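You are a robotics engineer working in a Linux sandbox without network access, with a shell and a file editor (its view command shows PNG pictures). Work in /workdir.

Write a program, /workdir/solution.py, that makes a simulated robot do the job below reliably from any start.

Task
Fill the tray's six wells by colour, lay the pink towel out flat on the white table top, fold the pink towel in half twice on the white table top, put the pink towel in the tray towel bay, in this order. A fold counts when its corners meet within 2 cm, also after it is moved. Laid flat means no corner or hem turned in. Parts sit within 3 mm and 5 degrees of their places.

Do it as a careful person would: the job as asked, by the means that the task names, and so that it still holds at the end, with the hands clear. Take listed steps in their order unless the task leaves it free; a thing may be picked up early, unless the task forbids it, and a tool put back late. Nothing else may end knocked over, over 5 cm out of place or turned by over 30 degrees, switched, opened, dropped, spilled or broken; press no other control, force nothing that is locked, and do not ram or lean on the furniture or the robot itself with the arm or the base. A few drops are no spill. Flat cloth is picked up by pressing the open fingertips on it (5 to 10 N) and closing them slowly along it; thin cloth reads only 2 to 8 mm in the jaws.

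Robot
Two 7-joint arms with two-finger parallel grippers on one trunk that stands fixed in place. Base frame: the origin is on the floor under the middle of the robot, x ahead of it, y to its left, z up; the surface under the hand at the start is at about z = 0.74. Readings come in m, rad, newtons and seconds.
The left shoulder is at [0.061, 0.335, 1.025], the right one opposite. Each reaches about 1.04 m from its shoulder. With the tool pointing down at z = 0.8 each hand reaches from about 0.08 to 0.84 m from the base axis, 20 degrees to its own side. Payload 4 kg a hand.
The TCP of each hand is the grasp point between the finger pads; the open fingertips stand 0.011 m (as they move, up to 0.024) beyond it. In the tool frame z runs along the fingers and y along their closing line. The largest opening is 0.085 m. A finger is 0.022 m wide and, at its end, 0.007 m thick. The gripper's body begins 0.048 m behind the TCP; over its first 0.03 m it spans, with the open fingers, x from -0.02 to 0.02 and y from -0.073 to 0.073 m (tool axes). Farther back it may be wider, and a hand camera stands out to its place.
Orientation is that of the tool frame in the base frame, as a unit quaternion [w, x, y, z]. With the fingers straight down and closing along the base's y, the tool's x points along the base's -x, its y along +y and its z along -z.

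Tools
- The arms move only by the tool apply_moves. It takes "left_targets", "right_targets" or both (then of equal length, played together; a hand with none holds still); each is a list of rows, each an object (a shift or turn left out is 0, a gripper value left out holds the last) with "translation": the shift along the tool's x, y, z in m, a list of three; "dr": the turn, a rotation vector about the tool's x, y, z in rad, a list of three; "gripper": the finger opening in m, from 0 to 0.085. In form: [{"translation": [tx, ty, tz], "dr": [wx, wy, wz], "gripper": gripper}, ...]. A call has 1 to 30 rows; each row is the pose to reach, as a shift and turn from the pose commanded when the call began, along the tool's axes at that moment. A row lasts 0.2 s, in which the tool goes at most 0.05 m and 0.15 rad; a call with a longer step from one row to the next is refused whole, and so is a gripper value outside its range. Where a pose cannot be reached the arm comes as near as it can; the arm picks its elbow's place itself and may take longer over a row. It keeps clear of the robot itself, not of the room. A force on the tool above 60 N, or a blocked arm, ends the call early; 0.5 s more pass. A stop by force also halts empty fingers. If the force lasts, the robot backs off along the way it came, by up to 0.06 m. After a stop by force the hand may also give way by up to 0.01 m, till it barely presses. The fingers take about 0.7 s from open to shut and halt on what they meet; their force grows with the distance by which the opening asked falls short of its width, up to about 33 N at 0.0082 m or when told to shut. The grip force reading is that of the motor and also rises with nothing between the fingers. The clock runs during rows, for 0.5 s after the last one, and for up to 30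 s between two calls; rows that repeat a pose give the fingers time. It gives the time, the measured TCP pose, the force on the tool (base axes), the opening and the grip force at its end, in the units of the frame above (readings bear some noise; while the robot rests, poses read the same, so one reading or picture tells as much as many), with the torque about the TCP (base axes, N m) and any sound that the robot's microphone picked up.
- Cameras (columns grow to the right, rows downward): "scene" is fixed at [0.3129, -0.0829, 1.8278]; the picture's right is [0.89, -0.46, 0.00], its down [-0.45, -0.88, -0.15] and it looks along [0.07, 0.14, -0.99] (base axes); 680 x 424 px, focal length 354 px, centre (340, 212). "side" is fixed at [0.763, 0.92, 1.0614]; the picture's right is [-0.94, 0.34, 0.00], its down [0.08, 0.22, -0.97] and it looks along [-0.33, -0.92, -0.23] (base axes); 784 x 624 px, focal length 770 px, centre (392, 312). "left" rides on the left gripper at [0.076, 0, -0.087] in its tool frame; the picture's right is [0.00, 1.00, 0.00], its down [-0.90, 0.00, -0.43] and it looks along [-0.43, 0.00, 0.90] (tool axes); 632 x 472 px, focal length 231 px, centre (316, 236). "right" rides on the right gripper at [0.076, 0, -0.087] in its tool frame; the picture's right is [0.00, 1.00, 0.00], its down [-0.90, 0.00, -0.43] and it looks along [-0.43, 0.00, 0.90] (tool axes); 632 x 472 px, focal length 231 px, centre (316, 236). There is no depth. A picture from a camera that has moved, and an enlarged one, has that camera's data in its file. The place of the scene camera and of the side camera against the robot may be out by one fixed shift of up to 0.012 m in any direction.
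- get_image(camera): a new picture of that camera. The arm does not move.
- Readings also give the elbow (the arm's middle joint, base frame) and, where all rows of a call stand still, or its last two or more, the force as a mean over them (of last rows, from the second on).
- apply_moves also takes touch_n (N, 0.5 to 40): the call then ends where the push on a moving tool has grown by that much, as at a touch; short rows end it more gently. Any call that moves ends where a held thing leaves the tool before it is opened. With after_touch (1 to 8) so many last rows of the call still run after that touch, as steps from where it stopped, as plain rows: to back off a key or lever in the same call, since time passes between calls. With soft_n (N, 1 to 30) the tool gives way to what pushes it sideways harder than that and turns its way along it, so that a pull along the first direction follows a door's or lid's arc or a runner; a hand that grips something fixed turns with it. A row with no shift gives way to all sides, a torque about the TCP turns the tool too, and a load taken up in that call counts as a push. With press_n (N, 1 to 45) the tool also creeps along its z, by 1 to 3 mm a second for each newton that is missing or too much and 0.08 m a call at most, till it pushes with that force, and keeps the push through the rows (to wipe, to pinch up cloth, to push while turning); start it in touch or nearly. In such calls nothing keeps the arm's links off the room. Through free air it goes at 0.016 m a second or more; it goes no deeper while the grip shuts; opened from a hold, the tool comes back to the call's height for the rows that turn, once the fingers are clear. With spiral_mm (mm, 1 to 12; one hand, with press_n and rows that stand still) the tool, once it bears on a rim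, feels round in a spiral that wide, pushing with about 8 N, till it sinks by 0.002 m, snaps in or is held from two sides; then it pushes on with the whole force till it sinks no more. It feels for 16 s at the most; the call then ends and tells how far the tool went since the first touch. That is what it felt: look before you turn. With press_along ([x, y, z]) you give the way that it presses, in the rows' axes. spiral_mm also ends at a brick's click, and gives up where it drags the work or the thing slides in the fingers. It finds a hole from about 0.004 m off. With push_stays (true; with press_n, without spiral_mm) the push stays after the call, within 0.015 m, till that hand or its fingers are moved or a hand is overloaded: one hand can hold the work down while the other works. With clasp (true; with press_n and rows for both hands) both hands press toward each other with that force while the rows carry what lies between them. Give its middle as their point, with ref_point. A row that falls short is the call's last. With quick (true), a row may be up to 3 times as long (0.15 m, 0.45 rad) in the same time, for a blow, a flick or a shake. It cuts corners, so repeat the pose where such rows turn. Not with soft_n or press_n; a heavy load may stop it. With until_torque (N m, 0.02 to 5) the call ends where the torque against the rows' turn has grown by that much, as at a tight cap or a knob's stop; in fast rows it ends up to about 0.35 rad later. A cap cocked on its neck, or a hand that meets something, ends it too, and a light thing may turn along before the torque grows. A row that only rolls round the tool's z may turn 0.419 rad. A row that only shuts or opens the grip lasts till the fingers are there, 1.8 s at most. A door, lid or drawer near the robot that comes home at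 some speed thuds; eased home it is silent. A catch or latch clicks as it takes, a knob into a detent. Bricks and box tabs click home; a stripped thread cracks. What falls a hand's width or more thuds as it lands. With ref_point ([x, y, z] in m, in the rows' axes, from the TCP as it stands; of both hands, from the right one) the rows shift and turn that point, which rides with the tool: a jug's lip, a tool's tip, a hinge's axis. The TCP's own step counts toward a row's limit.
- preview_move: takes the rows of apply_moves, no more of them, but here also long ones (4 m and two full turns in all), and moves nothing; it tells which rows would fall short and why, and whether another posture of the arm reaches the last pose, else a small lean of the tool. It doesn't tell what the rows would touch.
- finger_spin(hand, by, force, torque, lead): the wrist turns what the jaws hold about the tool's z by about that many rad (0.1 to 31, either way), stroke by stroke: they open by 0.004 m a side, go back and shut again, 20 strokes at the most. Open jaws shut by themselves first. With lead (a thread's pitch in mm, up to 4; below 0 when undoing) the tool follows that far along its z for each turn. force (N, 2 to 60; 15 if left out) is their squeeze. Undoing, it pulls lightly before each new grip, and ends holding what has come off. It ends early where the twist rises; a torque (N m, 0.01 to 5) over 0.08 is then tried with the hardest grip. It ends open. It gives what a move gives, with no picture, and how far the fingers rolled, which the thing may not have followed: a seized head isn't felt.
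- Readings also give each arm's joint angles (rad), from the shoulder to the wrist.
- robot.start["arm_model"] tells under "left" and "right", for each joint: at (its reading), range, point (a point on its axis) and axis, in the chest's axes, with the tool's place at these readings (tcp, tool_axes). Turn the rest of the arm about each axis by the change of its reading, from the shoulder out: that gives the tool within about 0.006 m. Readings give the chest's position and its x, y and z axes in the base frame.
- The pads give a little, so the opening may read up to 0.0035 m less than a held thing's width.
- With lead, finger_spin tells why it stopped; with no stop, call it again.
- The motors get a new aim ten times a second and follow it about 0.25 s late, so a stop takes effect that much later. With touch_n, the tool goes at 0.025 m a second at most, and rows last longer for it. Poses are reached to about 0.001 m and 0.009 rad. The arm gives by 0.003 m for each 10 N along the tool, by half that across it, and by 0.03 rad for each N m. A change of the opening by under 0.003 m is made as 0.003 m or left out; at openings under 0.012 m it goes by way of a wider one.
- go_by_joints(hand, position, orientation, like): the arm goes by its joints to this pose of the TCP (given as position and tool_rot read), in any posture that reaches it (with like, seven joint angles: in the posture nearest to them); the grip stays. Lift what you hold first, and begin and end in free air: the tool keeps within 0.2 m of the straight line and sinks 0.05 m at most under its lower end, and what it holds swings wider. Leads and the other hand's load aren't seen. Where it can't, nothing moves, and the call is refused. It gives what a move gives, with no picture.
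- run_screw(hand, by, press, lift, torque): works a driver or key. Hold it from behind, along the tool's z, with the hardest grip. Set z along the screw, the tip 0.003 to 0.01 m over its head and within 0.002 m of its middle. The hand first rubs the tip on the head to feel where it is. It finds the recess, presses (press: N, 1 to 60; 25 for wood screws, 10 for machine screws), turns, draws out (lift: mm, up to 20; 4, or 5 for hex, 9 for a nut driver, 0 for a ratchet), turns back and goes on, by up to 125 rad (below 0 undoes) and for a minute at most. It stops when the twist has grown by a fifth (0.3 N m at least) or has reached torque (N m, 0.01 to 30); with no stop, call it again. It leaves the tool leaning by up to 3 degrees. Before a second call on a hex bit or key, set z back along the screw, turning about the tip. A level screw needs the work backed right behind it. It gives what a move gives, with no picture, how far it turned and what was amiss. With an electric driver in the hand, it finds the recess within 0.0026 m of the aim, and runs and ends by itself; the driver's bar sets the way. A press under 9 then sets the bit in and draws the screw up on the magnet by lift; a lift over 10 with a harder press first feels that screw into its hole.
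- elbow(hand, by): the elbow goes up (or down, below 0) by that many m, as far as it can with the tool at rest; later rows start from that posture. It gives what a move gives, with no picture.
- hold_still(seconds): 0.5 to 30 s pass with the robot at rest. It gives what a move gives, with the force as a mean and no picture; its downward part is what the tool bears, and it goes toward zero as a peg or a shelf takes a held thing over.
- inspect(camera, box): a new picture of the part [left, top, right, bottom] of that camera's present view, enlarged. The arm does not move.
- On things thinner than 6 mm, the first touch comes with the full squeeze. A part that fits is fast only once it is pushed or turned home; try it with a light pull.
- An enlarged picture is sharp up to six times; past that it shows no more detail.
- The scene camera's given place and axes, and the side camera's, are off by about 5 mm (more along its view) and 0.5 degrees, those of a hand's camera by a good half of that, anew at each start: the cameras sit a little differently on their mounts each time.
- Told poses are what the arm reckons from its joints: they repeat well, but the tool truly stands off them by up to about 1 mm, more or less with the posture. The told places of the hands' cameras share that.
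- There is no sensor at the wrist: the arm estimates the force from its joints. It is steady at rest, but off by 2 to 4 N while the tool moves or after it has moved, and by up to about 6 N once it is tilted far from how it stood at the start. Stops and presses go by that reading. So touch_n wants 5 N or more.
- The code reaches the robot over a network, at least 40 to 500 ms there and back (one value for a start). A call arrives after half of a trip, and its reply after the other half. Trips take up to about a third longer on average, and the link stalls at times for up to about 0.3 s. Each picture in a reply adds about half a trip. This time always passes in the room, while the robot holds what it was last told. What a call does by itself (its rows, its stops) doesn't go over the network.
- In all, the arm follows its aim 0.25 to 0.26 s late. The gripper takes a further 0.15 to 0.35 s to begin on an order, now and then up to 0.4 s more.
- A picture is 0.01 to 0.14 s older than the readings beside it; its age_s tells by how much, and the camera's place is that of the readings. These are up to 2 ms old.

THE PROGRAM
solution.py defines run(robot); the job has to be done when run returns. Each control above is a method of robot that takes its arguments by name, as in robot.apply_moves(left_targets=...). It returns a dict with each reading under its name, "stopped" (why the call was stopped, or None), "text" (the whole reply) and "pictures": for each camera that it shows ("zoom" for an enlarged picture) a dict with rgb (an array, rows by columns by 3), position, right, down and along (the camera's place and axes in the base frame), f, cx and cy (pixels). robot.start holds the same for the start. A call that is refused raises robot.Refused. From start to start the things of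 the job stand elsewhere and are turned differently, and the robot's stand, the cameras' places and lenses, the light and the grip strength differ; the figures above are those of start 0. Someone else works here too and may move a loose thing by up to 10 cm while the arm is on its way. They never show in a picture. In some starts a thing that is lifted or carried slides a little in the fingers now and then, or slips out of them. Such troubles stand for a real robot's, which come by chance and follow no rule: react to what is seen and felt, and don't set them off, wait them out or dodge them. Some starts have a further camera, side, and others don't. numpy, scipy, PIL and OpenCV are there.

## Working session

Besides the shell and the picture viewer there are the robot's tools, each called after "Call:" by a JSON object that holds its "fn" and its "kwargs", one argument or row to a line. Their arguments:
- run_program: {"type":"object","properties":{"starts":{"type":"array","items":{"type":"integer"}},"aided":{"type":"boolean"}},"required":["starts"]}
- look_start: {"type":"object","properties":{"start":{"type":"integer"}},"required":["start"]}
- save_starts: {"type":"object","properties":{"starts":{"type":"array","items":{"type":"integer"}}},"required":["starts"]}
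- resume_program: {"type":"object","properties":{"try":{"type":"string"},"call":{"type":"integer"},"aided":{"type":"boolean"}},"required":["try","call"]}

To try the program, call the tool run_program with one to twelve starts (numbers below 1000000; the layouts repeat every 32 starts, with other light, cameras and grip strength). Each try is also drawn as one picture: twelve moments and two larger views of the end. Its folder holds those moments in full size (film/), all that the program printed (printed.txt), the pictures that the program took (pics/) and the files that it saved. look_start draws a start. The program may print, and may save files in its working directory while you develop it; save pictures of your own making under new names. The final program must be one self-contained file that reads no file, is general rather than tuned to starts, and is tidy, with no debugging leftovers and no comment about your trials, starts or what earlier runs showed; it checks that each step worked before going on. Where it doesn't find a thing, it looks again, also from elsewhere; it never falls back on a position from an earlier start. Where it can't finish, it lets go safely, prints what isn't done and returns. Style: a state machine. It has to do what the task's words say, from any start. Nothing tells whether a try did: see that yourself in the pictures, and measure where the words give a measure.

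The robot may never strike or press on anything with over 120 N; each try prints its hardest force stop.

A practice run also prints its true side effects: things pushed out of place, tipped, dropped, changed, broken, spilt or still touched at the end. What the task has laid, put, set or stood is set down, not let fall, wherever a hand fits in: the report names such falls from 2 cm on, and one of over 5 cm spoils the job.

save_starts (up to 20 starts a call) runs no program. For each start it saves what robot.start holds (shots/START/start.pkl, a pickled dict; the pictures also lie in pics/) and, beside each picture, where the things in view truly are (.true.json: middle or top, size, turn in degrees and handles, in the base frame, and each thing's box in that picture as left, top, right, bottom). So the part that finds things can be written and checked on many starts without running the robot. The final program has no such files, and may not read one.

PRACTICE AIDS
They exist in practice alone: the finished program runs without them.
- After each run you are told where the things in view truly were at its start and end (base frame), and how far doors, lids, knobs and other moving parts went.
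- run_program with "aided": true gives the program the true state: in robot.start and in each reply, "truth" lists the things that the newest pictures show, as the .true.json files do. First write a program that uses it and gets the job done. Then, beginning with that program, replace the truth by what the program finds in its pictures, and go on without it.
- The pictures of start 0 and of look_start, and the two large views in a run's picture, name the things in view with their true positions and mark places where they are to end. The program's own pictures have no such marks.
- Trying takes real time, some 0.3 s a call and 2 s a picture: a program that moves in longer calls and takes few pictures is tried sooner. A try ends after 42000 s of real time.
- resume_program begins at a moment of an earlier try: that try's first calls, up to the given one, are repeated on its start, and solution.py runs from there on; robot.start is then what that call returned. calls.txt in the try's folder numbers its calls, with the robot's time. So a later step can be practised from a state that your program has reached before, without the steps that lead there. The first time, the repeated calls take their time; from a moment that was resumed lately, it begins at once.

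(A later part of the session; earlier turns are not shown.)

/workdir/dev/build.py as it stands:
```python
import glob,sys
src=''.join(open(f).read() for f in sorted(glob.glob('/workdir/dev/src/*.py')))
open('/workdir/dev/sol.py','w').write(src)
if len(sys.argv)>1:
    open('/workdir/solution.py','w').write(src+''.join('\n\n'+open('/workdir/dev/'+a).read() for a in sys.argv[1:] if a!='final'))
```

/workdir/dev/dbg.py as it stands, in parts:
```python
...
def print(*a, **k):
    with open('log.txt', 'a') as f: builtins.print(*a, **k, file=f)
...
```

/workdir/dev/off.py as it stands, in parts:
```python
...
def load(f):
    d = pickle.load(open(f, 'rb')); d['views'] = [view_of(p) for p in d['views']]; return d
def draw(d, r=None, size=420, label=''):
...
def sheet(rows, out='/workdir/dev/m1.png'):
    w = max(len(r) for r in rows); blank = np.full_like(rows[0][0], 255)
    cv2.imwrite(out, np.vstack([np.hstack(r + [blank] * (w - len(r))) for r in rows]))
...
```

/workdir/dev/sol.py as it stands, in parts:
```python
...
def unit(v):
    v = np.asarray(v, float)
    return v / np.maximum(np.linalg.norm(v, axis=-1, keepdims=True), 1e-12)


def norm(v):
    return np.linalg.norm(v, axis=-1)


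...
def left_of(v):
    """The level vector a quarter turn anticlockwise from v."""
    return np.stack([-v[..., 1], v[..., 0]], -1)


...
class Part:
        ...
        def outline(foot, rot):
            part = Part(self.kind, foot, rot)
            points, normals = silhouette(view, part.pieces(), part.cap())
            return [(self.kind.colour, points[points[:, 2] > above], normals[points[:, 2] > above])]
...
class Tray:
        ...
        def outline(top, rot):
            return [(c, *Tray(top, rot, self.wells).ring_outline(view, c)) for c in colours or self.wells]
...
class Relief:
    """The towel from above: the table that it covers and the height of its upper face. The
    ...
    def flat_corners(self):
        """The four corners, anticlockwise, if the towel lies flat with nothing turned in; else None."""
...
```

```bash
cd /workdir/runs; for s in 4 9; do echo "=== $s"; cut -c1-220 033_start$s/log.txt | head -120; done
```

```text
=== 4
[   0.0] == prepare None
[  16.4] == locate tray None
[  29.8] mount [ 2.2737  0.7879 -2.8563 -3.6238 -0.7304 -3.5643] 0.0 [0.3899 0.2698 0.764 ] cam-tcp [-0.8314  0.4326 -0.0916]
[  29.8] == survey None
[  38.0] found {'green': 'err [-0.7  1.   0. ]', 'orange': 'err [-0.1  0.   0. ]', 'black': 'err [-0.9  0.1  0. ]', 'red': 'err [-0.9  1.1  0. ]', 'blue': 'err [-1.2  0.2  0. ]', 'purple': 'err [-0.4  1.3  0.5]'}
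[  38.0] == choose None
[  38.0] == approach black
[  43.7] sight black [0.5833 0.2647 0.74  ] 0.7364 err [-0.7  0.7  0. ]
[  43.7] == grasp black
[  46.1] sight black [0.5832 0.265  0.74  ] 0.7 err [-0.8  1.   0. ]
[  51.2] == carry black
[  54.9] held black [-0.2705  1.0226 -0.1172] share 0.4154 tilt 1.5791 err [0.1 1.2 0.1] TILT 1
[  54.9] == insert black
[  59.8] rise -18.5573 stopped in row 2 (left hand): the force on the tool changed  err [ 0.1  1.7 -0.6]
[  59.8] == release black
[  62.5] == choose black
[  62.5] == approach red
[  67.9] sight red [ 0.3672 -0.0041  0.74  ] 0.9 err [-0.8  0.9  0. ]
[  67.9] == grasp red
[  70.1] sight red [ 0.3675 -0.004   0.74  ] 0.9273 err [-0.5  1.   0. ]
[  75.3] == carry red
[  80.2] held red [-0.217   0.2715  0.0111] share 0.9412 tilt 1.1402 err [-1.5  0.3  0.1] TILT 1
[  80.2] == insert red
[  85.1] rise -19.4641 stopped in row 2 (left hand): the force on the tool changed  err [-1.   0.6 -0.5]
[  85.1] == release red
[  87.5] == choose red
[  87.5] == approach blue
[  91.3] sight blue [0.491  0.0131 0.74  ] 0.8947 err [-1.   1.1  0. ]
[  91.3] == grasp blue
[  93.4] sight blue [0.4907 0.0133 0.74  ] 0.8961 err [-1.3  1.3  0. ]
[  99.4] == carry blue
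[ 103.1] held blue [ 0.3426  0.2509 -0.0453] share 0.7436 tilt 2.0829 err [ 2.1 -0.8  2.2] TILT 1
[ 103.1] == insert blue
[ 108.0] rise -17.0982 stopped in row 2 (left hand): the force on the tool changed  err [ 1.3 -1.   1.9] TILT 2
[ 108.0] == release blue
[ 110.7] == choose blue
[ 110.7] == approach orange
[ 113.4] sight orange [0.5686 0.327  0.74  ] 0.9636 err [-0.4  1.   0. ]
[ 113.4] == grasp orange
[ 115.6] sight orange [0.5685 0.3273 0.74  ] 0.9 err [-0.5  1.3  0. ]
[ 120.7] == carry orange
[ 123.3] held orange [-0.4451  0.5613  0.0203] share 0.942 tilt 1.3894 err [-1.2  0.6  0.1] TILT 1
[ 123.3] == insert orange
[ 128.9] rise -19.3516 stopped in row 2 (left hand): the force on the tool changed  err [-0.8  0.6 -0.4]
[ 128.9] == release orange
[ 131.3] == choose orange
[ 131.3] == approach green
[ 135.2] sight green [0.5566 0.1343 0.74  ] 0.9909 err [-1.4  1.3  0. ]
[ 135.2] == grasp green
[ 137.7] sight green [0.5564 0.1341 0.74  ] 0.9727 err [-1.6  1.1  0. ]
[ 142.5] == carry green
[ 145.3] held green [-0.3091  0.2195  0.1134] share 0.6133 tilt 1.4541 err [-0.1  0.6  0.4] TILT 1
[ 145.3] == insert green
[ 150.7] rise -18.9301 stopped in row 2 (left hand): the force on the tool changed  err [-0.1  0.4  0. ]
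[ 150.7] == release green
[ 153.3] == choose green
[ 153.3] == approach purple
[ 157.0] sight purple [0.7442 0.4247 0.74  ] 0.8406 err [-0.8  0.7  0.5]
[ 157.0] == grasp purple
[ 159.3] sight purple [0.7442 0.4249 0.74  ] 0.9167 err [-0.8  0.9  0.5]
[ 164.7] == carry purple
[ 168.7] held purple [-1.1264 -0.6406  0.0944] share 0.5854 tilt 1.8935 err [-2.   1.1 -0.1] TILT 1
[ 168.7] == insert purple
[ 173.0] rise -0.0582 stopped in row 2 (left hand): the force on the tool changed  err [-0.3  3.6  0.4] TILT 3
[ 173.0] == carry purple
[ 174.5] held purple [-2.1586  0.8695 -0.017 ] share 0.3095 tilt 0.5965 err [-1.9  3.7 -0. ] TILT 3
[ 174.5] == insert purple
[ 178.9] rise -0.5165 stopped in row 2 (left hand): the force on the tool changed  err [-0.9  3.7 -0. ] TILT 4
[ 178.9] == carry purple
[ 180.6] held purple [-2.8013  0.2917 -0.039 ] share 0.225 tilt 0.3613 err [-3.   4.2 -0.4] TILT 4
[ 180.6] == insert purple
[ 185.0] rise -0.5985 stopped in row 2 (left hand): the force on the tool changed  err [-1.1  4.6 -0.1] TILT 4
[ 185.0] == carry purple
[ 186.5] held purple [-1.8607 -0.3521 -0.0155] share 0.2619 tilt 0.551 err [-1.7  4.  -0.5] TILT 4
[ 186.5] == insert purple
[ 190.9] rise -0.9001 stopped in row 2 (left hand): the force on the tool changed  err [-1.1  4.4 -0.4] TILT 4
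[ 190.9] == carry purple
[ 192.3] held purple [-2.0081 -0.2462 -0.0591] share 0.2308 tilt 0.3457 err [-2.1  3.5 -0.6] TILT 4
[ 192.3] == insert purple
[ 196.8] rise -0.8098 stopped in row 2 (left hand): the force on the tool changed  err [-0.1  4.3 -1.3] TILT 5
[ 196.8] == carry purple
[ 198.2] held purple [-3.2024 -0.766  -0.0529] share 0.2821 tilt 0.6162 err [-2.1  3.7 -0.2] TILT 4
[ 198.2] == insert purple
[ 202.6] rise -0.7889 stopped in row 2 (left hand): the force on the tool changed  err [-1.6  3.8 -1.3] TILT 4
[ 202.6] == carry purple
[ 204.1] held purple [ 0.3002 -0.3655 -0.0354] share 0.2308 tilt 1.1178 err [-1.7  3.9 -0.3] TILT 4
[ 204.1] == insert purple
[ 208.6] rise -1.0876 stopped in row 2 (left hand): the force on the tool changed  err [-0.3  3.5 -0.6] TILT 5
[ 208.6] == carry purple
[ 210.1] held purple [-0.564  -0.2882 -0.0311] share 0.225 tilt 0.8456 err [-0.4  4.2  0. ] TILT 5
[ 210.1] == insert purple
[ 214.4] rise -0.6071 stopped in row 2 (left hand): the force on the tool changed  err [ 0.3  3.7 -0.1] TILT 5
[ 214.4] == carry purple
[ 215.9] held purple [-0.8834  0.7725  0.006 ] share 0.375 tilt 0.5831 err [ 0.1  4.2 -0.4] TILT 5
[ 215.9] == insert purple
[ 220.2] rise 1.5876 stopped in row 2 (left hand): the force on the tool changed  err [-0.7  4.6  2.1] TILT 5
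[ 220.2] == carry purple
[ 221.7] held purple [0. 0. 0.] share 0.0 tilt 1.0351 err [-1.1  4.6 -0.3] TILT 5
[ 221.7] == insert purple
[ 226.1] rise -0.6984 stopped in row 2 (left hand): the force on the tool changed  err [ 0.3  4.3 -0.2] TILT 5
[ 226.1] == carry purple
[ 227.5] held purple [0. 0. 0.] share 0.0 tilt 0.9791 err [ 0.2  5.4 -0.1] TILT 4
[ 227.5] == insert purple
[ 231.9] rise -0.8021 stopped in row 2 (left hand): the force on the tool changed  err [ 0.7  4.5 -0.3] TILT 5
[ 231.9] == carry purple
[ 233.3] held purple [-1.0218 -1.3147  0.0266] share 0.275 tilt 1.1712 err [-0.8  4.4 -0.6] TILT 4
[ 233.3] == insert purple
[ 237.8] rise -0.4143 stopped in row 2 (left hand): the force on the tool changed  err [0.4 3.6 0.1] TILT 5
[ 237.8] == carry purple
[ 239.3] held purple [-1.4837 -1.3692 -0.0028] share 0.2353 tilt 0.6349 err [-1.8  4.1  0.8] TILT 4
[ 239.3] == insert purple
[ 243.7] rise 0.0826 stopped in row 2 (left hand): the force on the tool changed  err [-0.7  3.5  0.6] TILT 4
[ 243.7] == carry purple
[ 245.1] held purple [-1.8438 -1.0003  0.0038] share 0.275 tilt 0.8246 err [-1.7  3.7 -0.2] TILT 4
[ 245.1] == insert purple
[ 249.5] rise -0.8021 stopped in row 2 (left hand): the force on the tool changed  err [-0.4  3.2 -0.3] TILT 4
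[ 249.5] == carry purple
[ 251.0] held purple [-0.0956  0.4216 -0.0169] share 0.225 tilt 1.0482 err [-1.4  3.7 -0.2] TILT 3
[ 251.0] == insert purple
[ 255.4] rise -0.5735 stopped in row 2 (left hand): the force on the tool changed  err [-0.6  3.9 -0.1] TILT 4
=== 9
[   0.0] == prepare None
[  16.0] == locate tray None
[  29.3] mount [ 0.5901 -1.5928  2.2171  1.9577  0.7174 -3.596 ] 0.0001 [0.3405 0.2167 0.764 ] cam-tcp [-0.7216 -0.4287  0.115 ]
[  29.3] == survey None
[  36.0] found {'green': 'err [-0.9 -1.1  0. ]', 'orange': 'err [-1.3 -0.2  0. ]', 'black': 'err [2.5 1.1 0. ]', 'red': 'err [1.5 0.8 0. ]', 'blue': 'err [-0.5  0.   0. ]', 'purple': 'err [-0.4 -0.6  0.5]'}
[  36.0] == choose None
[  36.0] == approach black
[  42.0] sight black [ 0.49   -0.0737  0.74  ] 0.7182 err [-0.  -0.7  0. ]
[  42.0] == grasp black
grasp: the black part is no longer where it was
[  44.1] == let go black
[  45.7] == survey black
[  51.9] found {'green': 'err [-0.9 -0.7  0. ]', 'orange': 'err [-1. -0.  0.]', 'black': 'err [2.2 1.3 0. ]', 'red': 'err [1.7 1.  0. ]', 'blue': 'err [-0.2  0.2  0. ]', 'purple': 'err [-0.7 -0.7  0.5]'}
[  51.9] == choose black
[  51.9] == approach black
[  59.0] sight black [ 0.5643 -0.0815  0.74  ] 0.7 err [-0.7 -1.5  0. ]
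[  59.0] == grasp black
[  61.3] sight black [ 0.5639 -0.0811  0.74  ] 0.7909 err [-1.1 -1.1  0. ]
[  66.3] == carry black
   STOP 37 stopped in row 14 (left hand): the held thing left the tool; the commanded pose is now the measured one
carry: a move was stopped: stopped in row 14 (left hand): the held thing left the tool; the commanded pose is now the measured one
[  69.9] == let go black
[  71.1] == survey black
[  81.6] found {'green': 'err [0.7 0.  0. ]', 'orange': 'err [-0.9  0.2  0. ]', 'black': 'err [-194.5  333.    -6. ] TILT 59', 'red': 'err [1.8 1.  0. ]', 'blue': 'err [0.  0.5 0. ]', 'purple': 'err [-0.4 -0.7  0.5]'}
[  81.6] == choose black
[  81.6] == approach black
approach: the black part's outline is not clear
[  88.3] == survey black
[  99.2] found {'green': 'err [0.8 0.1 0. ]', 'orange': 'err [-1.2  0.1  0. ]', 'black': 'err [19.   0.6 -6. ] TILT 59', 'red': 'err [1.4 0.9 0. ]', 'blue': 'err [-0.5  0.2  0. ]', 'purple': 'err [-0.7 -0.8  0.5]'}
[  99.2] == choose black
[  99.2] == approach black
[ 105.7] sight black [0.4439 0.098  0.74  ] 0.3273 err [18.9 -9.  -6. ] TILT 59
[ 105.7] == grasp black
grasp: the black part's outline is not clear
[ 107.9] == let go black
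[ 109.9] == survey black
[ 116.1] found {'green': 'err [-1.1 -0.7  0. ]', 'orange': 'err [-1.3  0.3  0. ]', 'black': 'err [21.6 -3.9 -6. ] TILT 59', 'red': 'err [1.8 1.3 0. ]', 'blue': 'err [-0.1  0.7  0. ]', 'purple': 'err [-0.3 -0.9  0.5]'}
[ 116.1] == choose black
[ 116.1] == approach black
approach: the black part's outline is not clear
[ 121.8] == survey black
[ 128.5] found {'green': 'err [-1.1  0.2  0. ]', 'orange': 'err [-1.3  0.5  0. ]', 'black': 'err [21.8 -3.4 -6. ] TILT 59', 'red': 'err [1.5 1.1 0. ]', 'blue': 'err [-0.3  0.5  0. ]', 'purple': 'err [-0.4 -0.7  0.5]'}
[ 128.5] == choose black
[ 128.5] == approach black
approach: the black part is no longer where it was
[ 134.2] == survey black
[ 140.5] found {'green': 'err [-0.5 -0.4  0. ]', 'orange': 'err [-1.3  0.2  0. ]', 'black': 'err [18.1 -1.6 -6. ] TILT 59', 'red': 'err [1.5 0.8 0. ]', 'blue': 'err [-0.4  0.3  0. ]', 'purple': 'err [-0.8 -0.9  0.5]'}
[ 140.5] == choose black
[ 140.5] == approach black
approach: the black part's outline is not clear
[ 146.2] == survey black
[ 153.7] found {'green': 'err [-1.1 -0.5  0. ]', 'orange': 'err [-1.3 -0.1  0. ]', 'black': 'err [20.8 -5.6 -6. ] TILT 59', 'red': 'err [1.4 0.5 0. ]', 'blue': 'err [-0.3  0.4  0. ]', 'purple': 'err [-0.8 -0.9  0.5]'}
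[ 153.7] == choose black
[ 153.7] == approach black
[ 159.6] sight black [0.4415 0.0994 0.74  ] 0.3091 err [16.5 -7.6 -6. ] TILT 59
[ 159.6] == grasp black
grasp: the black part is no longer where it was
[ 161.9] == let go black
[ 163.4] == survey black
[ 170.8] found {'green': 'err [-1.2 -0.8  0. ]', 'orange': 'err [-1.3  0.2  0. ]', 'black': 'err [17.6 -2.8 -6. ] TILT 59', 'red': 'err [1.5 1.  0. ]', 'blue': 'err [-0.2  0.3  0. ]', 'purple': 'err [-0.5 -0.6  0.5]'}
[ 170.8] == choose black
[ 170.8] == approach black
approach: the black part is no longer where it was
[ 176.5] == survey black
[ 182.8] found {'green': 'err [-0.6 -0.4  0. ]', 'orange': 'err [-1. -0.  0.]', 'black': 'err [21.4 -4.8 -6. ] TILT 59', 'red': 'err [1.7 0.6 0. ]', 'blue': 'err [-0.1  0.4  0. ]', 'purple': 'err [-0.5 -1.1  0.5]'}
[ 182.8] == choose black
[ 182.8] == approach black
[ 188.7] sight black [0.4431 0.0994 0.74  ] 0.3364 err [18.1 -7.6 -6. ] TILT 59
[ 188.7] == grasp black
grasp: the black part's outline is not clear
[ 190.9] == let go black
given up in survey
calls 107
```

```bash
cd /workdir/runs; for s in 5 11 2; do echo "=== $s"; sed -n '/find room/,$p' 033_start$s/log.txt | grep -v "TELL\|== " | sed -e 's/array//g' -e 's/\[\[.*//' | cut -c1-230 | head -48; done
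```

```text
=== 5
   KEEP 2 relief call 146 0.38 
[ 204.8] relief [0.7596 0.2543] area 0.0387 corners 1 flat False
[ 204.8] one left [0.7731 0.3648 0.7682] [0.1496 0.0807] True
[ 214.6] pinched {'left': 0.0038}
   KEEP 3 relief call 168 0.58 
[ 238.2] relief [ 0.4708 -0.0023] area 0.0576 corners 1 flat False
[ 238.2] two {'left': (([0.6093, 0.0116, 0.7686]), -5.38, ([-0.,  0.])), 'right': (([ 0.3083, -0.111 ,  0.7686]), -2.91, ([-0.,  0.]))} [-1. -0.] False
[ 251.9] pinched {'left': 0.0038, 'right': 0.0029}
   KEEP 4 relief call 192 0.54 
[ 277.8] relief [ 0.5845 -0.0126] area 0.0525 corners 2 flat False
[ 277.8] two {'left': (([0.7131, 0.0048, 0.7684]), -5.38, ([ 0.094 , -0.0746])), 'right': (([ 0.5928, -0.2001,  0.7686]), -2.45, ([-0.,  0.]))} [-1. -0.] False
[ 289.0] pinched {'left': 0.0, 'right': 0.0035}
spread by two: the left hand has no hold on the towel
   KEEP 5 relief call 210 0.57 
[ 303.5] relief [ 0.5883 -0.0174] area 0.0553 corners 2 flat False
[ 303.5] two {'left': (([ 0.7202, -0.0092,  0.7681]), -2.27, ([0.2014, 0.0524])), 'right': (([ 0.5979, -0.2018,  0.7686]), -2.38, ([-0.,  0.]))} [-1. -0.] False
[ 313.9] pinched {'left': 0.0, 'right': 0.0032}
spread by two: the left hand has no hold on the towel
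   KEEP 6 relief call 228 0.58 
[ 327.5] relief [ 0.5909 -0.0194] area 0.0566 corners 2 flat False
[ 327.5] two {'left': (([0.5564, 0.1116, 0.7686]), -2.26, ([0., 0.])), 'right': (([ 0.4496, -0.0411,  0.7682]), -2.19, ([0.099 , 0.1382]))} [1. 0.] False
[ 339.3] pinched {'left': 0.0029, 'right': 0.0035}
   KEEP 7 relief call 250 0.93 
[ 360.0] relief [ 0.4875 -0.0465] area 0.0931 corners 3 flat False
[ 360.0] two {'left': (([ 0.6223, -0.1911,  0.7681]), -3.18, ([ 0.1657, -0.1258])), 'right': (([ 0.3381, -0.1826,  0.7686]), -3.22, ([0., 0.]))} [-1. -0.] True
[ 371.9] pinched {'left': 0.0, 'right': 0.0035}
spread by two: the left hand has no hold on the towel
   KEEP 8 relief call 269 0.94 
[ 384.7] relief [ 0.4889 -0.053 ] area 0.0948 corners 3 flat False
[ 384.7] two {'left': (([0.6398, 0.0859, 0.7686]), -4.76, ([-0.,  0.])), 'right': (([ 0.6292, -0.1926,  0.7686]), -1.67, ([-0.,  0.]))} [-1. -0.] True
[ 394.8] pinched {'left': 0.0026, 'right': 0.0032}
   KEEP 9 relief call 290 1.0 
[ 415.1] relief [ 0.4941 -0.0448] area 0.0998 corners 4 flat False
[ 415.1] two {'left': (([0.3425, 0.0964, 0.7682]), -3.1, ([0.1699, 0.0071])), 'right': (([0.6285, 0.1084, 0.7682]), -3.08, ([0.1697, 0.0105]))} [-1. -0.] True
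[ 426.9] pinched {'left': 0.0035, 'right': 0.0038}
   KEEP 10 relief call 311 1.0 
[ 447.5] relief [ 0.4974 -0.0328] area 0.0983 corners 3 flat False
[ 447.5] two {'left': (([0.3533, 0.1109, 0.7686]), -4.73, ([0., 0.])), 'right': (([ 0.3529, -0.1762,  0.7686]), -1.52, ([0., 0.]))} [1. 0.] True
[ 460.8] pinched {'left': 0.0035, 'right': 0.0026}
   KEEP 11 relief call 333 0.98 
[ 481.0] relief [ 0.483  -0.0277] area 0.0975 corners 4 flat False
[ 481.0] two {'left': (([ 0.6266, -0.1687,  0.7672]), -6.25, ([0.3499, 0.0101])), 'right': (([ 0.3415, -0.1754,  0.7682]), -3.16, ([ 0.17  , -0.0037]))} [-1. -0.] True
[ 494.9] pinched {'left': 0.0035, 'right': 0.0029}
   KEEP 12 relief call 355 1.0 
[ 516.2] relief [ 0.5037 -0.0371] area 0.1003 corners 3 flat False
[ 516.2] two {'left': (([0.354 , 0.1052, 0.7686]), -4.69, ([0., 0.])), 'right': (([ 0.3576, -0.1835,  0.7686]), -1.53, ([0., 0.]))} [1. 0.] True
[ 527.9] pinched {'left': 0.0029, 'right': 0.0038}
   KEEP 13 relief call 377 1.0 
=== 11
   KEEP 2 relief call 137 0.36 
[ 185.8] relief [0.7836 0.1307] area 0.0371 corners 1 flat False
[ 185.8] one left [0.7621 0.2417 0.7696] [0.1204 0.1201] True
[ 198.6] pinched {'left': 0.0043}
   KEEP 3 relief call 160 0.41 
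[ 221.9] relief [ 0.4805 -0.1662] area 0.0399 corners 0 flat False
[ 221.9] one right [ 0.6263 -0.11    0.7728] [-0.  0.] False
[ 235.9] pinched {'right': 0.0043}
   KEEP 4 relief call 182 0.44 
[ 260.3] relief [ 0.4788 -0.1942] area 0.0437 corners 1 flat False
[ 260.3] two {'left': (([ 0.3776, -0.1971,  0.7672]), -5.36, ([-0.2111, -0.2792])), 'right': (([ 0.3597, -0.3365,  0.7672]), -4.31, ([-0.1384,  0.3215]))} [1. 0.] False
[ 272.3] pinched {'left': 0.0041, 'right': 0.0024}
   KEEP 5 relief call 204 0.73 
[ 293.4] relief [ 0.4854 -0.2228] area 0.0739 corners 1 flat False
[ 293.4] two {'left': (([ 0.341 , -0.2091,  0.7658]), -4.8, ([-0.0421, -0.4982])), 'right': (([ 0.3443, -0.3425,  0.7682]), -4.71, ([-0.0006,  0.17  ]))} [1. 0.] False
[ 304.7] pinched {'left': 0.0041, 'right': 0.0036}
   KEEP 6 relief call 226 0.66 
[ 326.8] relief [ 0.4909 -0.2368] area 0.0649 corners 2 flat False
[ 326.8] one right [ 0.3319 -0.326   0.7686] [0. 0.] True
[ 344.9] pinched {'right': 0.0029}
   KEEP 7 relief call 250 0.46 
[ 368.0] relief [ 0.5318 -0.1872] area 0.0461 corners 1 flat False
[ 368.0] one right [ 0.3547 -0.0906  0.7686] [0. 0.] True
[ 381.7] pinched {'right': 0.0041}
   KEEP 8 relief call 272 0.49 
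[ 404.8] relief [ 0.503  -0.1835] area 0.0482 corners 2 flat False
[ 404.8] two {'left': (([ 0.3331, -0.0712,  0.7672]), -4.28, ([ 0.1478, -0.3173])), 'right': (([ 0.4034, -0.2089,  0.7672]), -4.16, ([-0.1833,  0.2982]))} [1. 0.] False
[ 416.2] pinched {'left': 0.0036, 'right': 0.0043}
   KEEP 9 relief call 294 0.69 
[ 436.4] relief [ 0.4797 -0.1485] area 0.069 corners 0 flat False
[ 436.4] two {'left': (([ 0.5566, -0.0381,  0.7682]), -3.18, ([-0.1699,  0.0061])), 'right': (([ 0.3668, -0.04  ,  0.7682]), -3.04, ([0.1692, 0.0167]))} [1. 0.] False
[ 447.6] pinched {'left': 0.0043, 'right': 0.0041}
   KEEP 10 relief call 316 0.92 
[ 470.1] relief [ 0.4746 -0.1777] area 0.0924 corners 2 flat False
[ 470.1] two {'left': (([ 0.3324, -0.1058,  0.7686]), -4.91, ([0., 0.])), 'right': (([ 0.3222, -0.3092,  0.7686]), -4.79, ([0., 0.]))} [1. 0.] False
[ 481.2] pinched {'left': 0.0041, 'right': 0.0031}
   KEEP 11 relief call 337 0.96 
[ 501.6] relief [ 0.4821 -0.1847] area 0.0976 corners 2 flat False
[ 501.6] two {'left': (([ 0.6281, -0.0381,  0.7686]), -4.73, ([-0.,  0.])), 'right': (([ 0.6298, -0.3227,  0.7686]), -1.56, ([ 0., -0.]))} [-1. -0.] True
[ 514.7] pinched {'left': 0.0024, 'right': 0.0043}
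   KEEP 12 relief call 359 1.0 
[ 535.2] relief [ 0.4956 -0.185 ] area 0.1002 corners 4 flat True
[ 549.0] pinched {'left': 0.0041, 'right': 0.0043}
RESULT C55 held l: over  23.7 s   9.7 dz   3 r: over  23.0 s   0.7 dz   0 top 0.776 [([0.97, 0.02]), ([0.98, 0.03])]
   KEEP 13 relief call 385 0.52 
RESULT C55 l: over  23.7 s   8.8 dz   0 r: over  23.0 s   0.7 dz   0 top 0.773 [0.0041, 0.0043]
   KEEP 14 relief call 397 0.52 
[ 580.1] relief [ 0.6456 -0.185 ] area 0.0508 corners 0 flat False
=== 2
   KEEP 2 relief call 145 0.37 
[ 194.9] relief [0.6938 0.2199] area 0.0375 corners 0 flat False
[ 194.9] one left [0.654  0.3097 0.772 ] [0. 0.] False
[ 207.7] pinched {'left': 0.0035}
   KEEP 3 relief call 168 0.4 
[ 229.6] relief [ 0.4974 -0.0286] area 0.0396 corners 0 flat False
[ 229.6] two {'left': (([0.5832, 0.0627, 0.7672]), -2.92, ([-0.3414, -0.077 ])), 'right': (([0.4644, 0.0344, 0.7658]), -2.89, ([0.4846, 0.1231]))} [1. 0.] False
[ 239.7] pinched {'left': 0.0, 'right': 0.0032}
spread by two: the left hand has no hold on the towel
   KEEP 4 relief call 186 0.41 
[ 254.5] relief [ 0.4981 -0.0253] area 0.0398 corners 0 flat False
[ 254.5] one right [0.5717 0.0622 0.7707] [0. 0.] False
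[ 269.4] pinched {'right': 0.0}
spread by one: the right hand has no hold on the towel
   KEEP 5 relief call 205 0.42 
[ 284.5] relief [ 0.4995 -0.0223] area 0.0411 corners 0 flat False
[ 284.5] one right [0.5683 0.0645 0.7724] [0. 0.] False
[ 300.8] pinched {'right': 0.0032}
   KEEP 6 relief call 228 0.37 
[ 324.4] relief [ 0.4669 -0.0123] area 0.037 corners 0 flat False
[ 324.4] one right [ 0.6175 -0.117   0.803 ] [-0.  0.] False
[ 341.7] pinched {'right': 0.0048}
   KEEP 7 relief call 252 0.54 
[ 364.5] relief [ 0.477  -0.0036] area 0.0536 corners 1 flat False
[ 364.5] two {'left': (([0.3175, 0.0853, 0.7672]), -4.46, ([ 0.0885, -0.3386])), 'right': (([ 0.36  , -0.0313,  0.7658]), -4.3, ([-0.2018,  0.4575]))} [1. 0.] False
[ 377.5] pinched {'left': 0.0029, 'right': 0.0035}
   KEEP 8 relief call 274 0.76 
[ 397.6] relief [0.4982 0.0309] area 0.0765 corners 3 flat False
[ 397.6] two {'left': (([0.6144, 0.1637, 0.7686]), -3.04, ([0., 0.])), 'right': (([0.324 , 0.1145, 0.7672]), -2.86, ([0.3365, 0.0964]))} [1. 0.] True
[ 410.5] pinched {'left': 0.0035, 'right': 0.0032}
   KEEP 9 relief call 296 0.99 
[ 433.5] relief [ 0.4755 -0.0353] area 0.099 corners 4 flat False
[ 433.5] two {'left': (([0.6201, 0.1089, 0.7686]), -4.68, ([ 0., -0.])), 'right': (([ 0.6217, -0.1809,  0.7686]), -1.59, ([-0.,  0.]))} [-1. -0.] True
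[ 444.3] pinched {'left': 0.0029, 'right': 0.0035}
   KEEP 10 relief call 317 0.99 
[ 465.3] relief [ 0.4971 -0.0358] area 0.0997 corners 3 flat False
[ 465.3] two {'left': (([0.3413, 0.1011, 0.7686]), -4.66, ([0., 0.])), 'right': (([ 0.36  , -0.186 ,  0.7686]), -1.5, ([0., 0.]))} [1. 0.] True
[ 477.5] pinched {'left': 0.004, 'right': 0.004}
   KEEP 11 relief call 339 0.99 
[ 498.3] relief [ 0.4692 -0.0313] area 0.0999 corners 3 flat False
[ 498.3] two {'left': (([ 0.602 , -0.1832,  0.7682]), -3.19, ([ 0.1698, -0.0076])), 'right': (([ 0.3165, -0.175 ,  0.7682]), -3.24, ([ 0.1692, -0.0165]))} [-1. -0.] True
[ 511.5] pinched {'left': 0.004, 'right': 0.004}
   REACH 350 ['right hand out of reach, approached as far as the arm can: row 17 (row 17: joint 1 at its end (1 is at the shoulder); short by 0.019 m and 0.017 rad)']
look at towel: a move was stopped: out of reach
   REACH 351 ['right hand out of reach, approached as far as the arm can: row 2 (row 2: joint 1 at its end (1 is at the shoulder); short by 0.006 m and 0.0 rad)']
look at towel: a move was stopped: out of reach
   REACH 352 ['right hand out of reach, approached as far as the arm can: row 2 (row 2: joint 1 at its end (1 is at the shoulder); short by 0.005 m and 0.0 rad)']
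look at towel: a move was stopped: out of reach
```

```bash
cd /workdir/dev; python3 build.py; time python3 off.py 220 n ../runs/033_start{0,1,2,3,5}; cp m1.png m2.png;  python3 off.py 220 n ../runs/033_start{6,7,8,10,11}
```

```text
real	0m25.439s
user	0m21.396s
sys	0m2.772s
```

View /workdir/dev/m2.png

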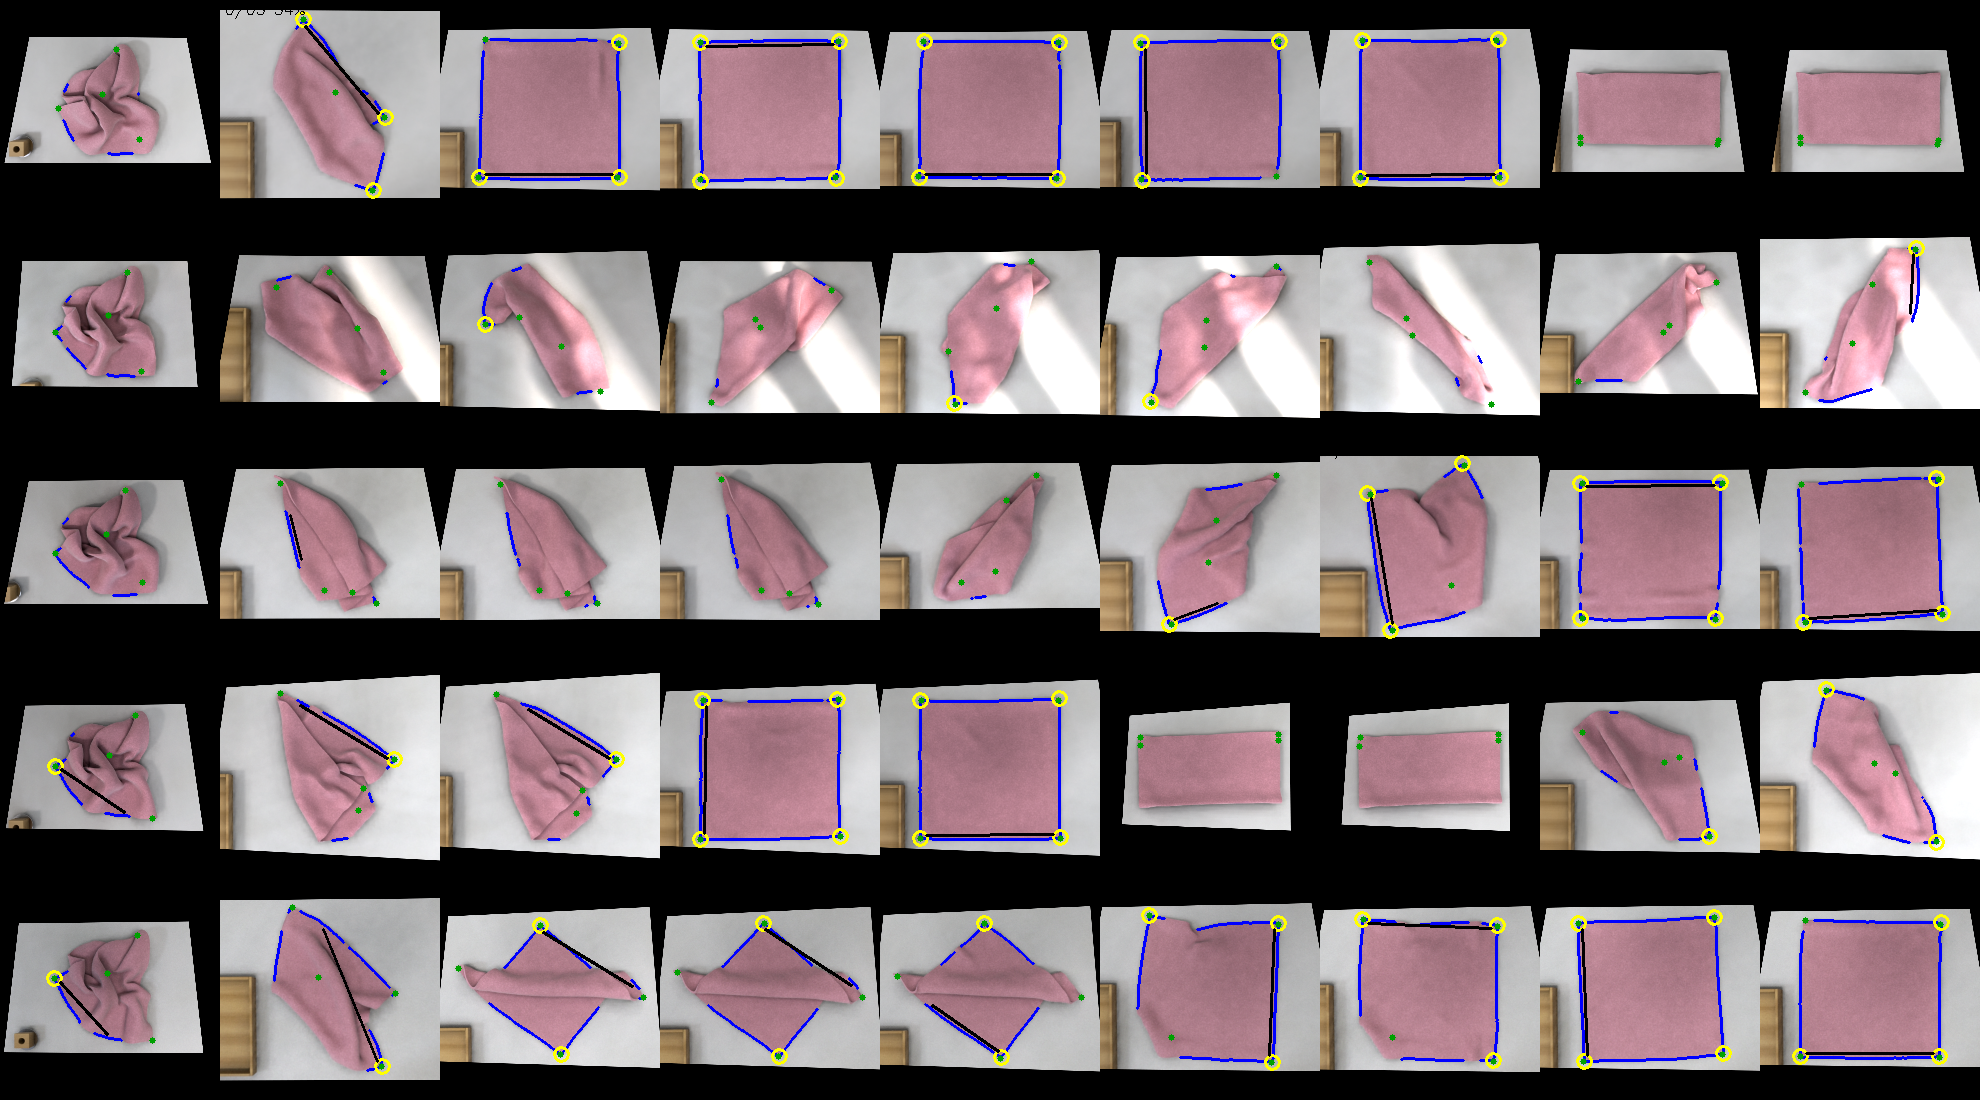

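View /workdir/dev/m1.png

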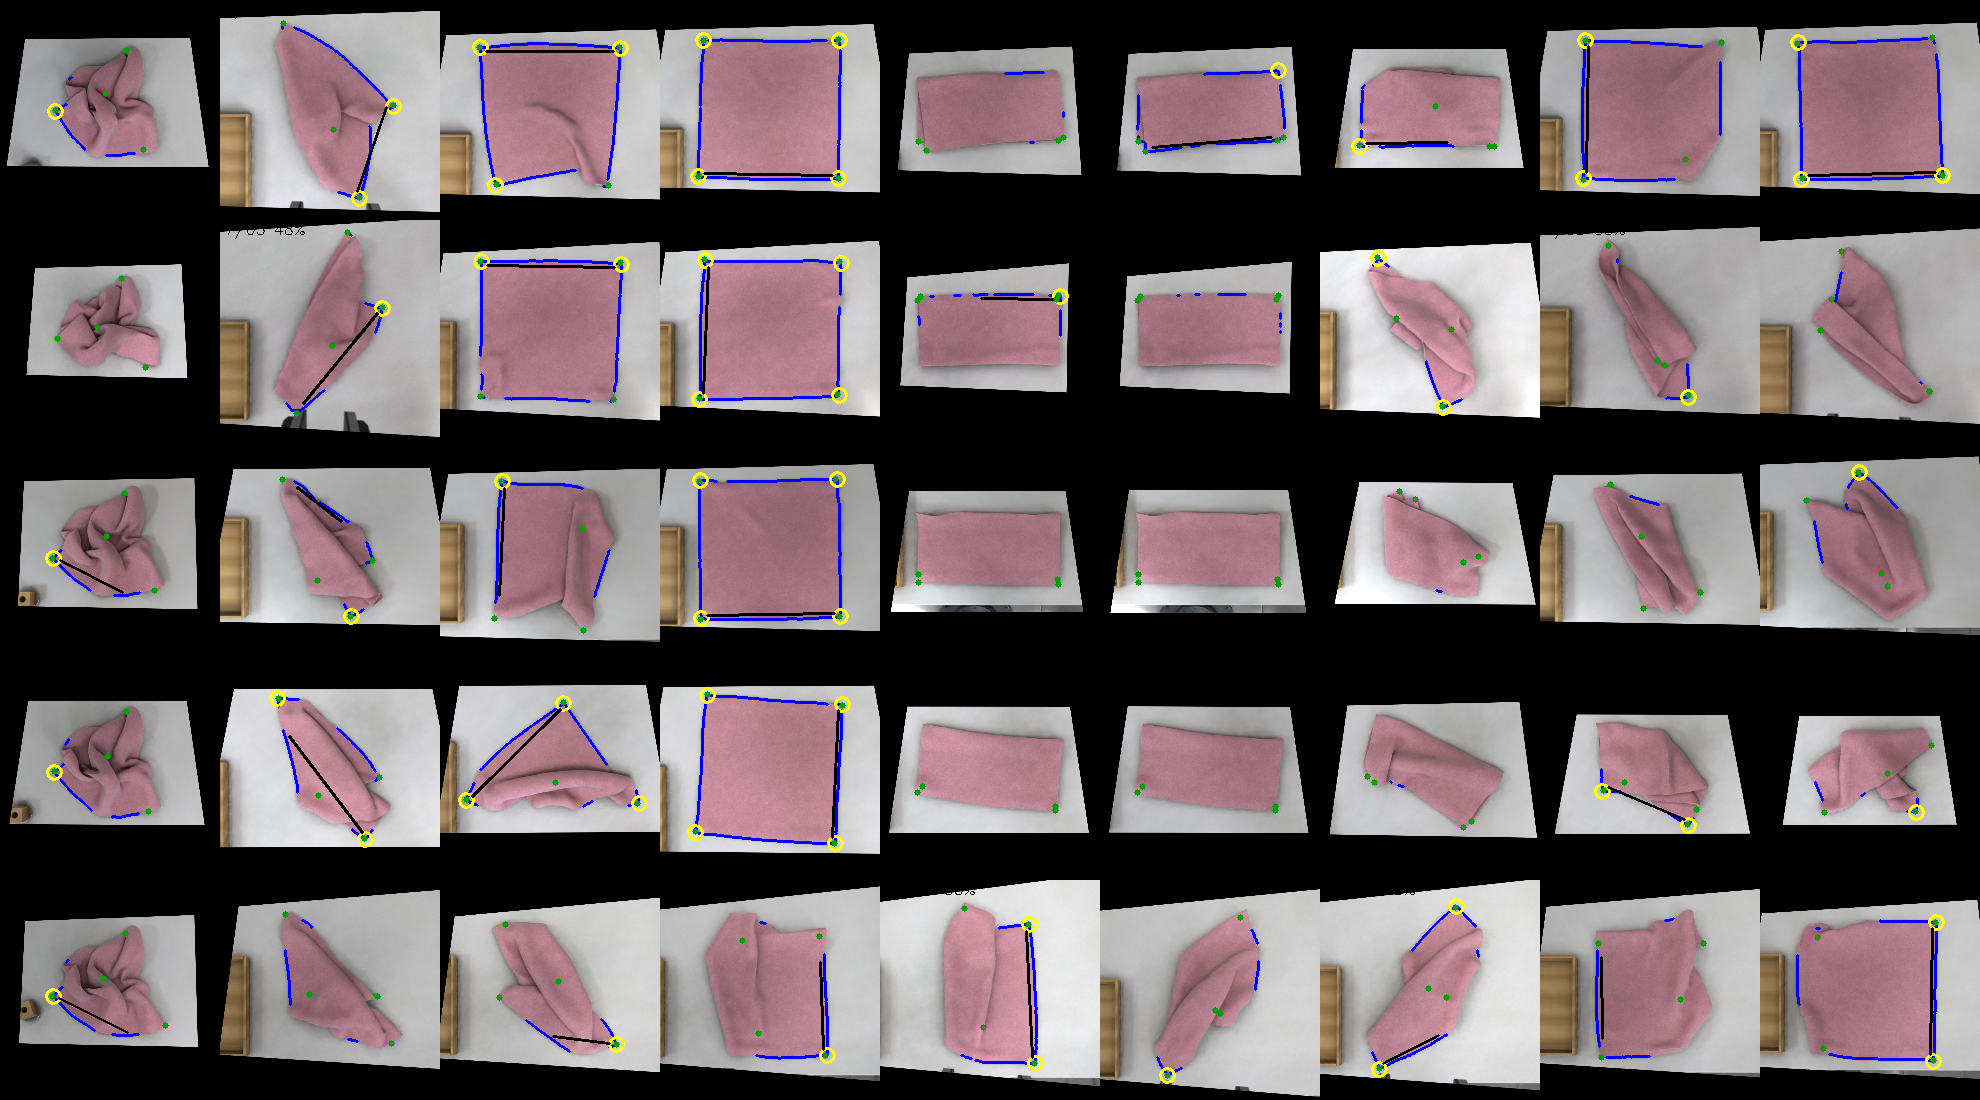

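```bash
cd /workdir/dev; cat > t10.py <<'E'
from off import *
np.set_printoptions(precision=1, suppress=True, linewidth=200)
ims=[]
for f in sorted(glob.glob('../runs/033_start*/k*_relief.pkl')):
    d=pickle.load(open(f,'rb')); t=d['truth']['pink towel']
    if t['lies_open']<0.95: continue
    d=load(f); r=Relief(d['views'],d['low'],d['high'],.74)
    c=np.array(t['own_corners']); ang=np.arctan2(*(c[:,:2]-c[:,:2].mean(0)).T[::-1]); c=c[ang.argsort()]
    sides=np.roll(c[:,:2],-1,0)-c[:,:2]
    inside=((r.outline[:,None]-c[:,:2])*left_of(unit(sides))).sum(-1).min(1)
    inner=cv2.erode(r.covered.astype(np.uint8),np.ones((9,9)))>0
    print(f[12:-11],t['lies_open'],'top %.0f'%((t['top_z']-.74)*1000),'cz',(c[:,2]-.74)*1000,'n',len(r.corners),'sides',norm(sides)*1000,'in %.1f %.1f'%(inside.min()*1000,inside.max()*1000),'raised %.3f'%(r.height[inner]>.012).mean(), 'flat',r.flat_corners() is not None)
    if r.flat_corners() is None: ims.append(draw(d,r,300,f[17:-11]))
sheet([[i[k] for i in ims[j:j+6]] for j in (0,6) for k in (0,1)])
E
python3 t10.py
```

```text
start0/k04 0.98 top 12 cz [5. 3. 3. 3.] n 3 sides [305.  303.1 313.4 318. ] in -6.1 3.4 raised 0.003 flat False
start0/k05 1.0 top 11 cz [10.  3.  3. 11.] n 4 sides [308.1 315.  312.  307. ] in -7.7 4.1 raised 0.000 flat False
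start0/k06 0.99 top 10 cz [10.  3.  3.  7.] n 4 sides [308.  307.  308.2 314. ] in -6.1 2.9 raised 0.000 flat False
start0/k07 0.98 top 10 cz [10.  3.  3.  5.] n 3 sides [307.  314.  310.  306.1] in -6.1 2.1 raised 0.000 flat False
start0/k08 0.98 top 11 cz [ 3.  4.  3. 11.] n 4 sides [312.1 305.  312.  316. ] in -6.0 3.0 raised 0.000 flat True
start0/k15 1.0 top 12 cz [ 3.  3.  3. 12.] n 3 sides [309.6 316.4 311.1 305.3] in -5.7 1.0 raised 0.000 flat False
start0/k16 1.0 top 11 cz [ 3.  3.  3. 11.] n 4 sides [310.  311.2 310.1 312.2] in -5.3 3.3 raised 0.000 flat True
start0/k22 0.99 top 10 cz [3. 7. 5. 3.] n 4 sides [313.  309.  313.2 318. ] in -5.1 5.2 raised 0.000 flat False
start0/k23 1.0 top 8 cz [3. 6. 6. 3.] n 4 sides [316.  316.1 308.  308. ] in -5.8 2.8 raised 0.000 flat True
start1/k12 0.98 top 13 cz [13.  8.  3.  3.] n 3 sides [311. 312. 312. 315.] in -3.5 2.5 raised 0.001 flat False
start1/k13 1.0 top 7 cz [7. 5. 3. 3.] n 4 sides [310.  319.1 316.  309. ] in -5.3 3.0 raised 0.000 flat True
start1/k14 0.98 top 9 cz [8. 6. 3. 3.] n 4 sides [312.  310.1 312.1 316.1] in -4.1 2.6 raised 0.000 flat True
start1/k20 1.0 top 8 cz [3. 3. 8. 3.] n 3 sides [310. 310. 313. 316.] in -4.6 2.1 raised 0.000 flat False
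start1/k21 1.0 top 11 cz [3. 3. 8. 3.] n 3 sides [309.1 314.2 313.  309.1] in -7.4 3.0 raised 0.004 flat False
start1/k22 0.98 top 7 cz [3. 3. 6. 3.] n 4 sides [316.  308.  307.  309.1] in -7.4 1.8 raised 0.000 flat False
start10/k05 1.0 top 12 cz [4. 9. 8. 3.] n 4 sides [313.6 309.  313.2 317.1] in -6.6 2.6 raised 0.000 flat True
start11/k11 0.96 top 23 cz [8. 3. 9. 3.] n 2 sides [314.  311.  304.  255.3] in -35.8 0.6 raised 0.037 flat False
start11/k12 1.0 top 10 cz [ 6.  5. 10.  3.] n 4 sides [311.3 309.2 313.1 316.2] in -4.1 1.7 raised 0.000 flat True
start2/k09 0.99 top 12 cz [3. 3. 5. 8.] n 4 sides [310.3 316.  306.  303. ] in -6.3 4.5 raised 0.007 flat False
start2/k10 0.99 top 10 cz [3. 3. 8. 8.] n 3 sides [306.2 310.2 312.1 311.5] in -8.0 3.7 raised 0.001 flat False
start2/k11 0.99 top 12 cz [3. 3. 8. 4.] n 3 sides [313.2 315.1 304.  308.5] in -8.5 4.0 raised 0.011 flat False
start3/k05 0.99 top 12 cz [3. 3. 7. 3.] n 4 sides [311.  307.  317.1 317.1] in -5.0 6.2 raised 0.004 flat False
start3/k06 1.0 top 13 cz [ 3. 13.  8.  3.] n 4 sides [314. 311. 314. 318.] in -3.9 2.5 raised 0.000 flat True
start3/k13 0.97 top 27 cz [4. 5. 3. 9.] n 4 sides [313.4 312.1 278.3 311.8] in -22.2 28.5 raised 0.032 flat False
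start3/k14 1.0 top 9 cz [4. 6. 3. 9.] n 4 sides [315.1 310.  309.2 315.2] in -5.2 1.4 raised 0.000 flat True
start3/k19 0.99 top 11 cz [ 4. 11.  3.  3.] n 4 sides [308.5 308.4 309.9 314.4] in -6.7 1.5 raised 0.000 flat True
start3/k23 0.96 top 17 cz [3. 3. 3. 3.] n 2 sides [255.4 256.5 311.4 298.4] in -62.7 2.9 raised 0.023 flat False
start3/k24 1.0 top 9 cz [3. 9. 3. 3.] n 4 sides [315.  308.  312.  315.1] in -4.9 3.2 raised 0.000 flat True
start5/k09 1.0 top 8 cz [3. 3. 6. 3.] n 4 sides [311.6 309.2 314.2 316.4] in -5.8 2.1 raised 0.000 flat False
start5/k10 1.0 top 12 cz [5. 3. 3. 3.] n 3 sides [302.  307.1 308.3 316. ] in -9.0 2.6 raised 0.001 flat False
start5/k11 0.98 top 11 cz [8. 3. 3. 3.] n 4 sides [316.1 313.2 296.2 306.1] in -7.4 3.5 raised 0.001 flat False
start5/k12 1.0 top 9 cz [3. 3. 3. 3.] n 3 sides [315.2 310.1 310.  316. ] in -6.4 1.7 raised 0.000 flat False
start5/k13 1.0 top 9 cz [3. 3. 3. 3.] n 4 sides [314.  316.  313.1 306. ] in -5.9 4.0 raised 0.000 flat True
start6/k05 1.0 top 11 cz [ 5.  5. 11.  7.] n 4 sides [315.  308.  310.2 318. ] in -5.3 4.7 raised 0.000 flat True
start6/k09 0.95 top 20 cz [ 3. 12.  3.  3.] n 2 sides [279.3 310.  316.  236.1] in -62.9 10.2 raised 0.071 flat False
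start6/k10 0.99 top 10 cz [3. 3. 8. 3.] n 3 sides [314.8 307.3 308.2 319.1] in -6.9 3.8 raised 0.000 flat False
start6/k11 0.99 top 13 cz [13.  3.  8.  3.] n 4 sides [311.  317.1 308.1 306. ] in -6.7 2.7 raised 0.000 flat True
start6/k17 0.97 top 29 cz [3. 3. 5. 3.] n 3 sides [308.5 307.2 284.2 314.3] in -19.0 5.5 raised 0.043 flat False
start6/k18 1.0 top 14 cz [3. 3. 3. 4.] n 4 sides [314.3 305.3 315.2 318.3] in -5.8 2.2 raised 0.000 flat True
start6/k22 1.0 top 12 cz [3. 7. 3. 3.] n 4 sides [316.3 310.2 307.7 317.6] in -7.5 3.8 raised 0.000 flat True
start7/k04 0.98 top 12 cz [12.  3.  3.  3.] n 2 sides [310.4 319.  308.  304.1] in -5.8 5.9 raised 0.023 flat False
start7/k05 0.98 top 14 cz [11.  3.  3.  3.] n 4 sides [301.  308.  316.2 314.2] in -6.1 4.4 raised 0.003 flat True
start7/k16 1.0 top 11 cz [3. 3. 3. 3.] n 3 sides [311.  317.  312.1 309. ] in -7.0 3.0 raised 0.000 flat False
start7/k17 1.0 top 9 cz [3. 3. 8. 5.] n 3 sides [311.8 306.3 311.2 317.3] in -6.4 4.9 raised 0.000 flat False
start7/k18 1.0 top 8 cz [3. 3. 5. 3.] n 3 sides [314.1 308.  314.  316. ] in -5.6 4.4 raised 0.000 flat False
start7/k19 1.0 top 11 cz [3. 3. 3. 3.] n 4 sides [314.1 309.  306.  317. ] in -6.4 2.7 raised 0.001 flat True
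start8/k05 0.99 top 10 cz [3. 3. 3. 3.] n 4 sides [312.1 309.  313.  316. ] in -5.9 3.0 raised 0.000 flat True
start8/k13 1.0 top 10 cz [5. 4. 3. 3.] n 4 sides [311.3 307.  317.  317.2] in -5.6 4.7 raised 0.000 flat True
start8/k19 0.97 top 12 cz [3. 3. 6. 3.] n 2 sides [306.2 302.  308.  318. ] in -6.9 4.2 raised 0.003 flat False
start8/k20 1.0 top 12 cz [ 3.  3.  5. 12.] n 4 sides [316.3 318.1 309.  310.3] in -6.9 3.7 raised 0.000 flat True
```

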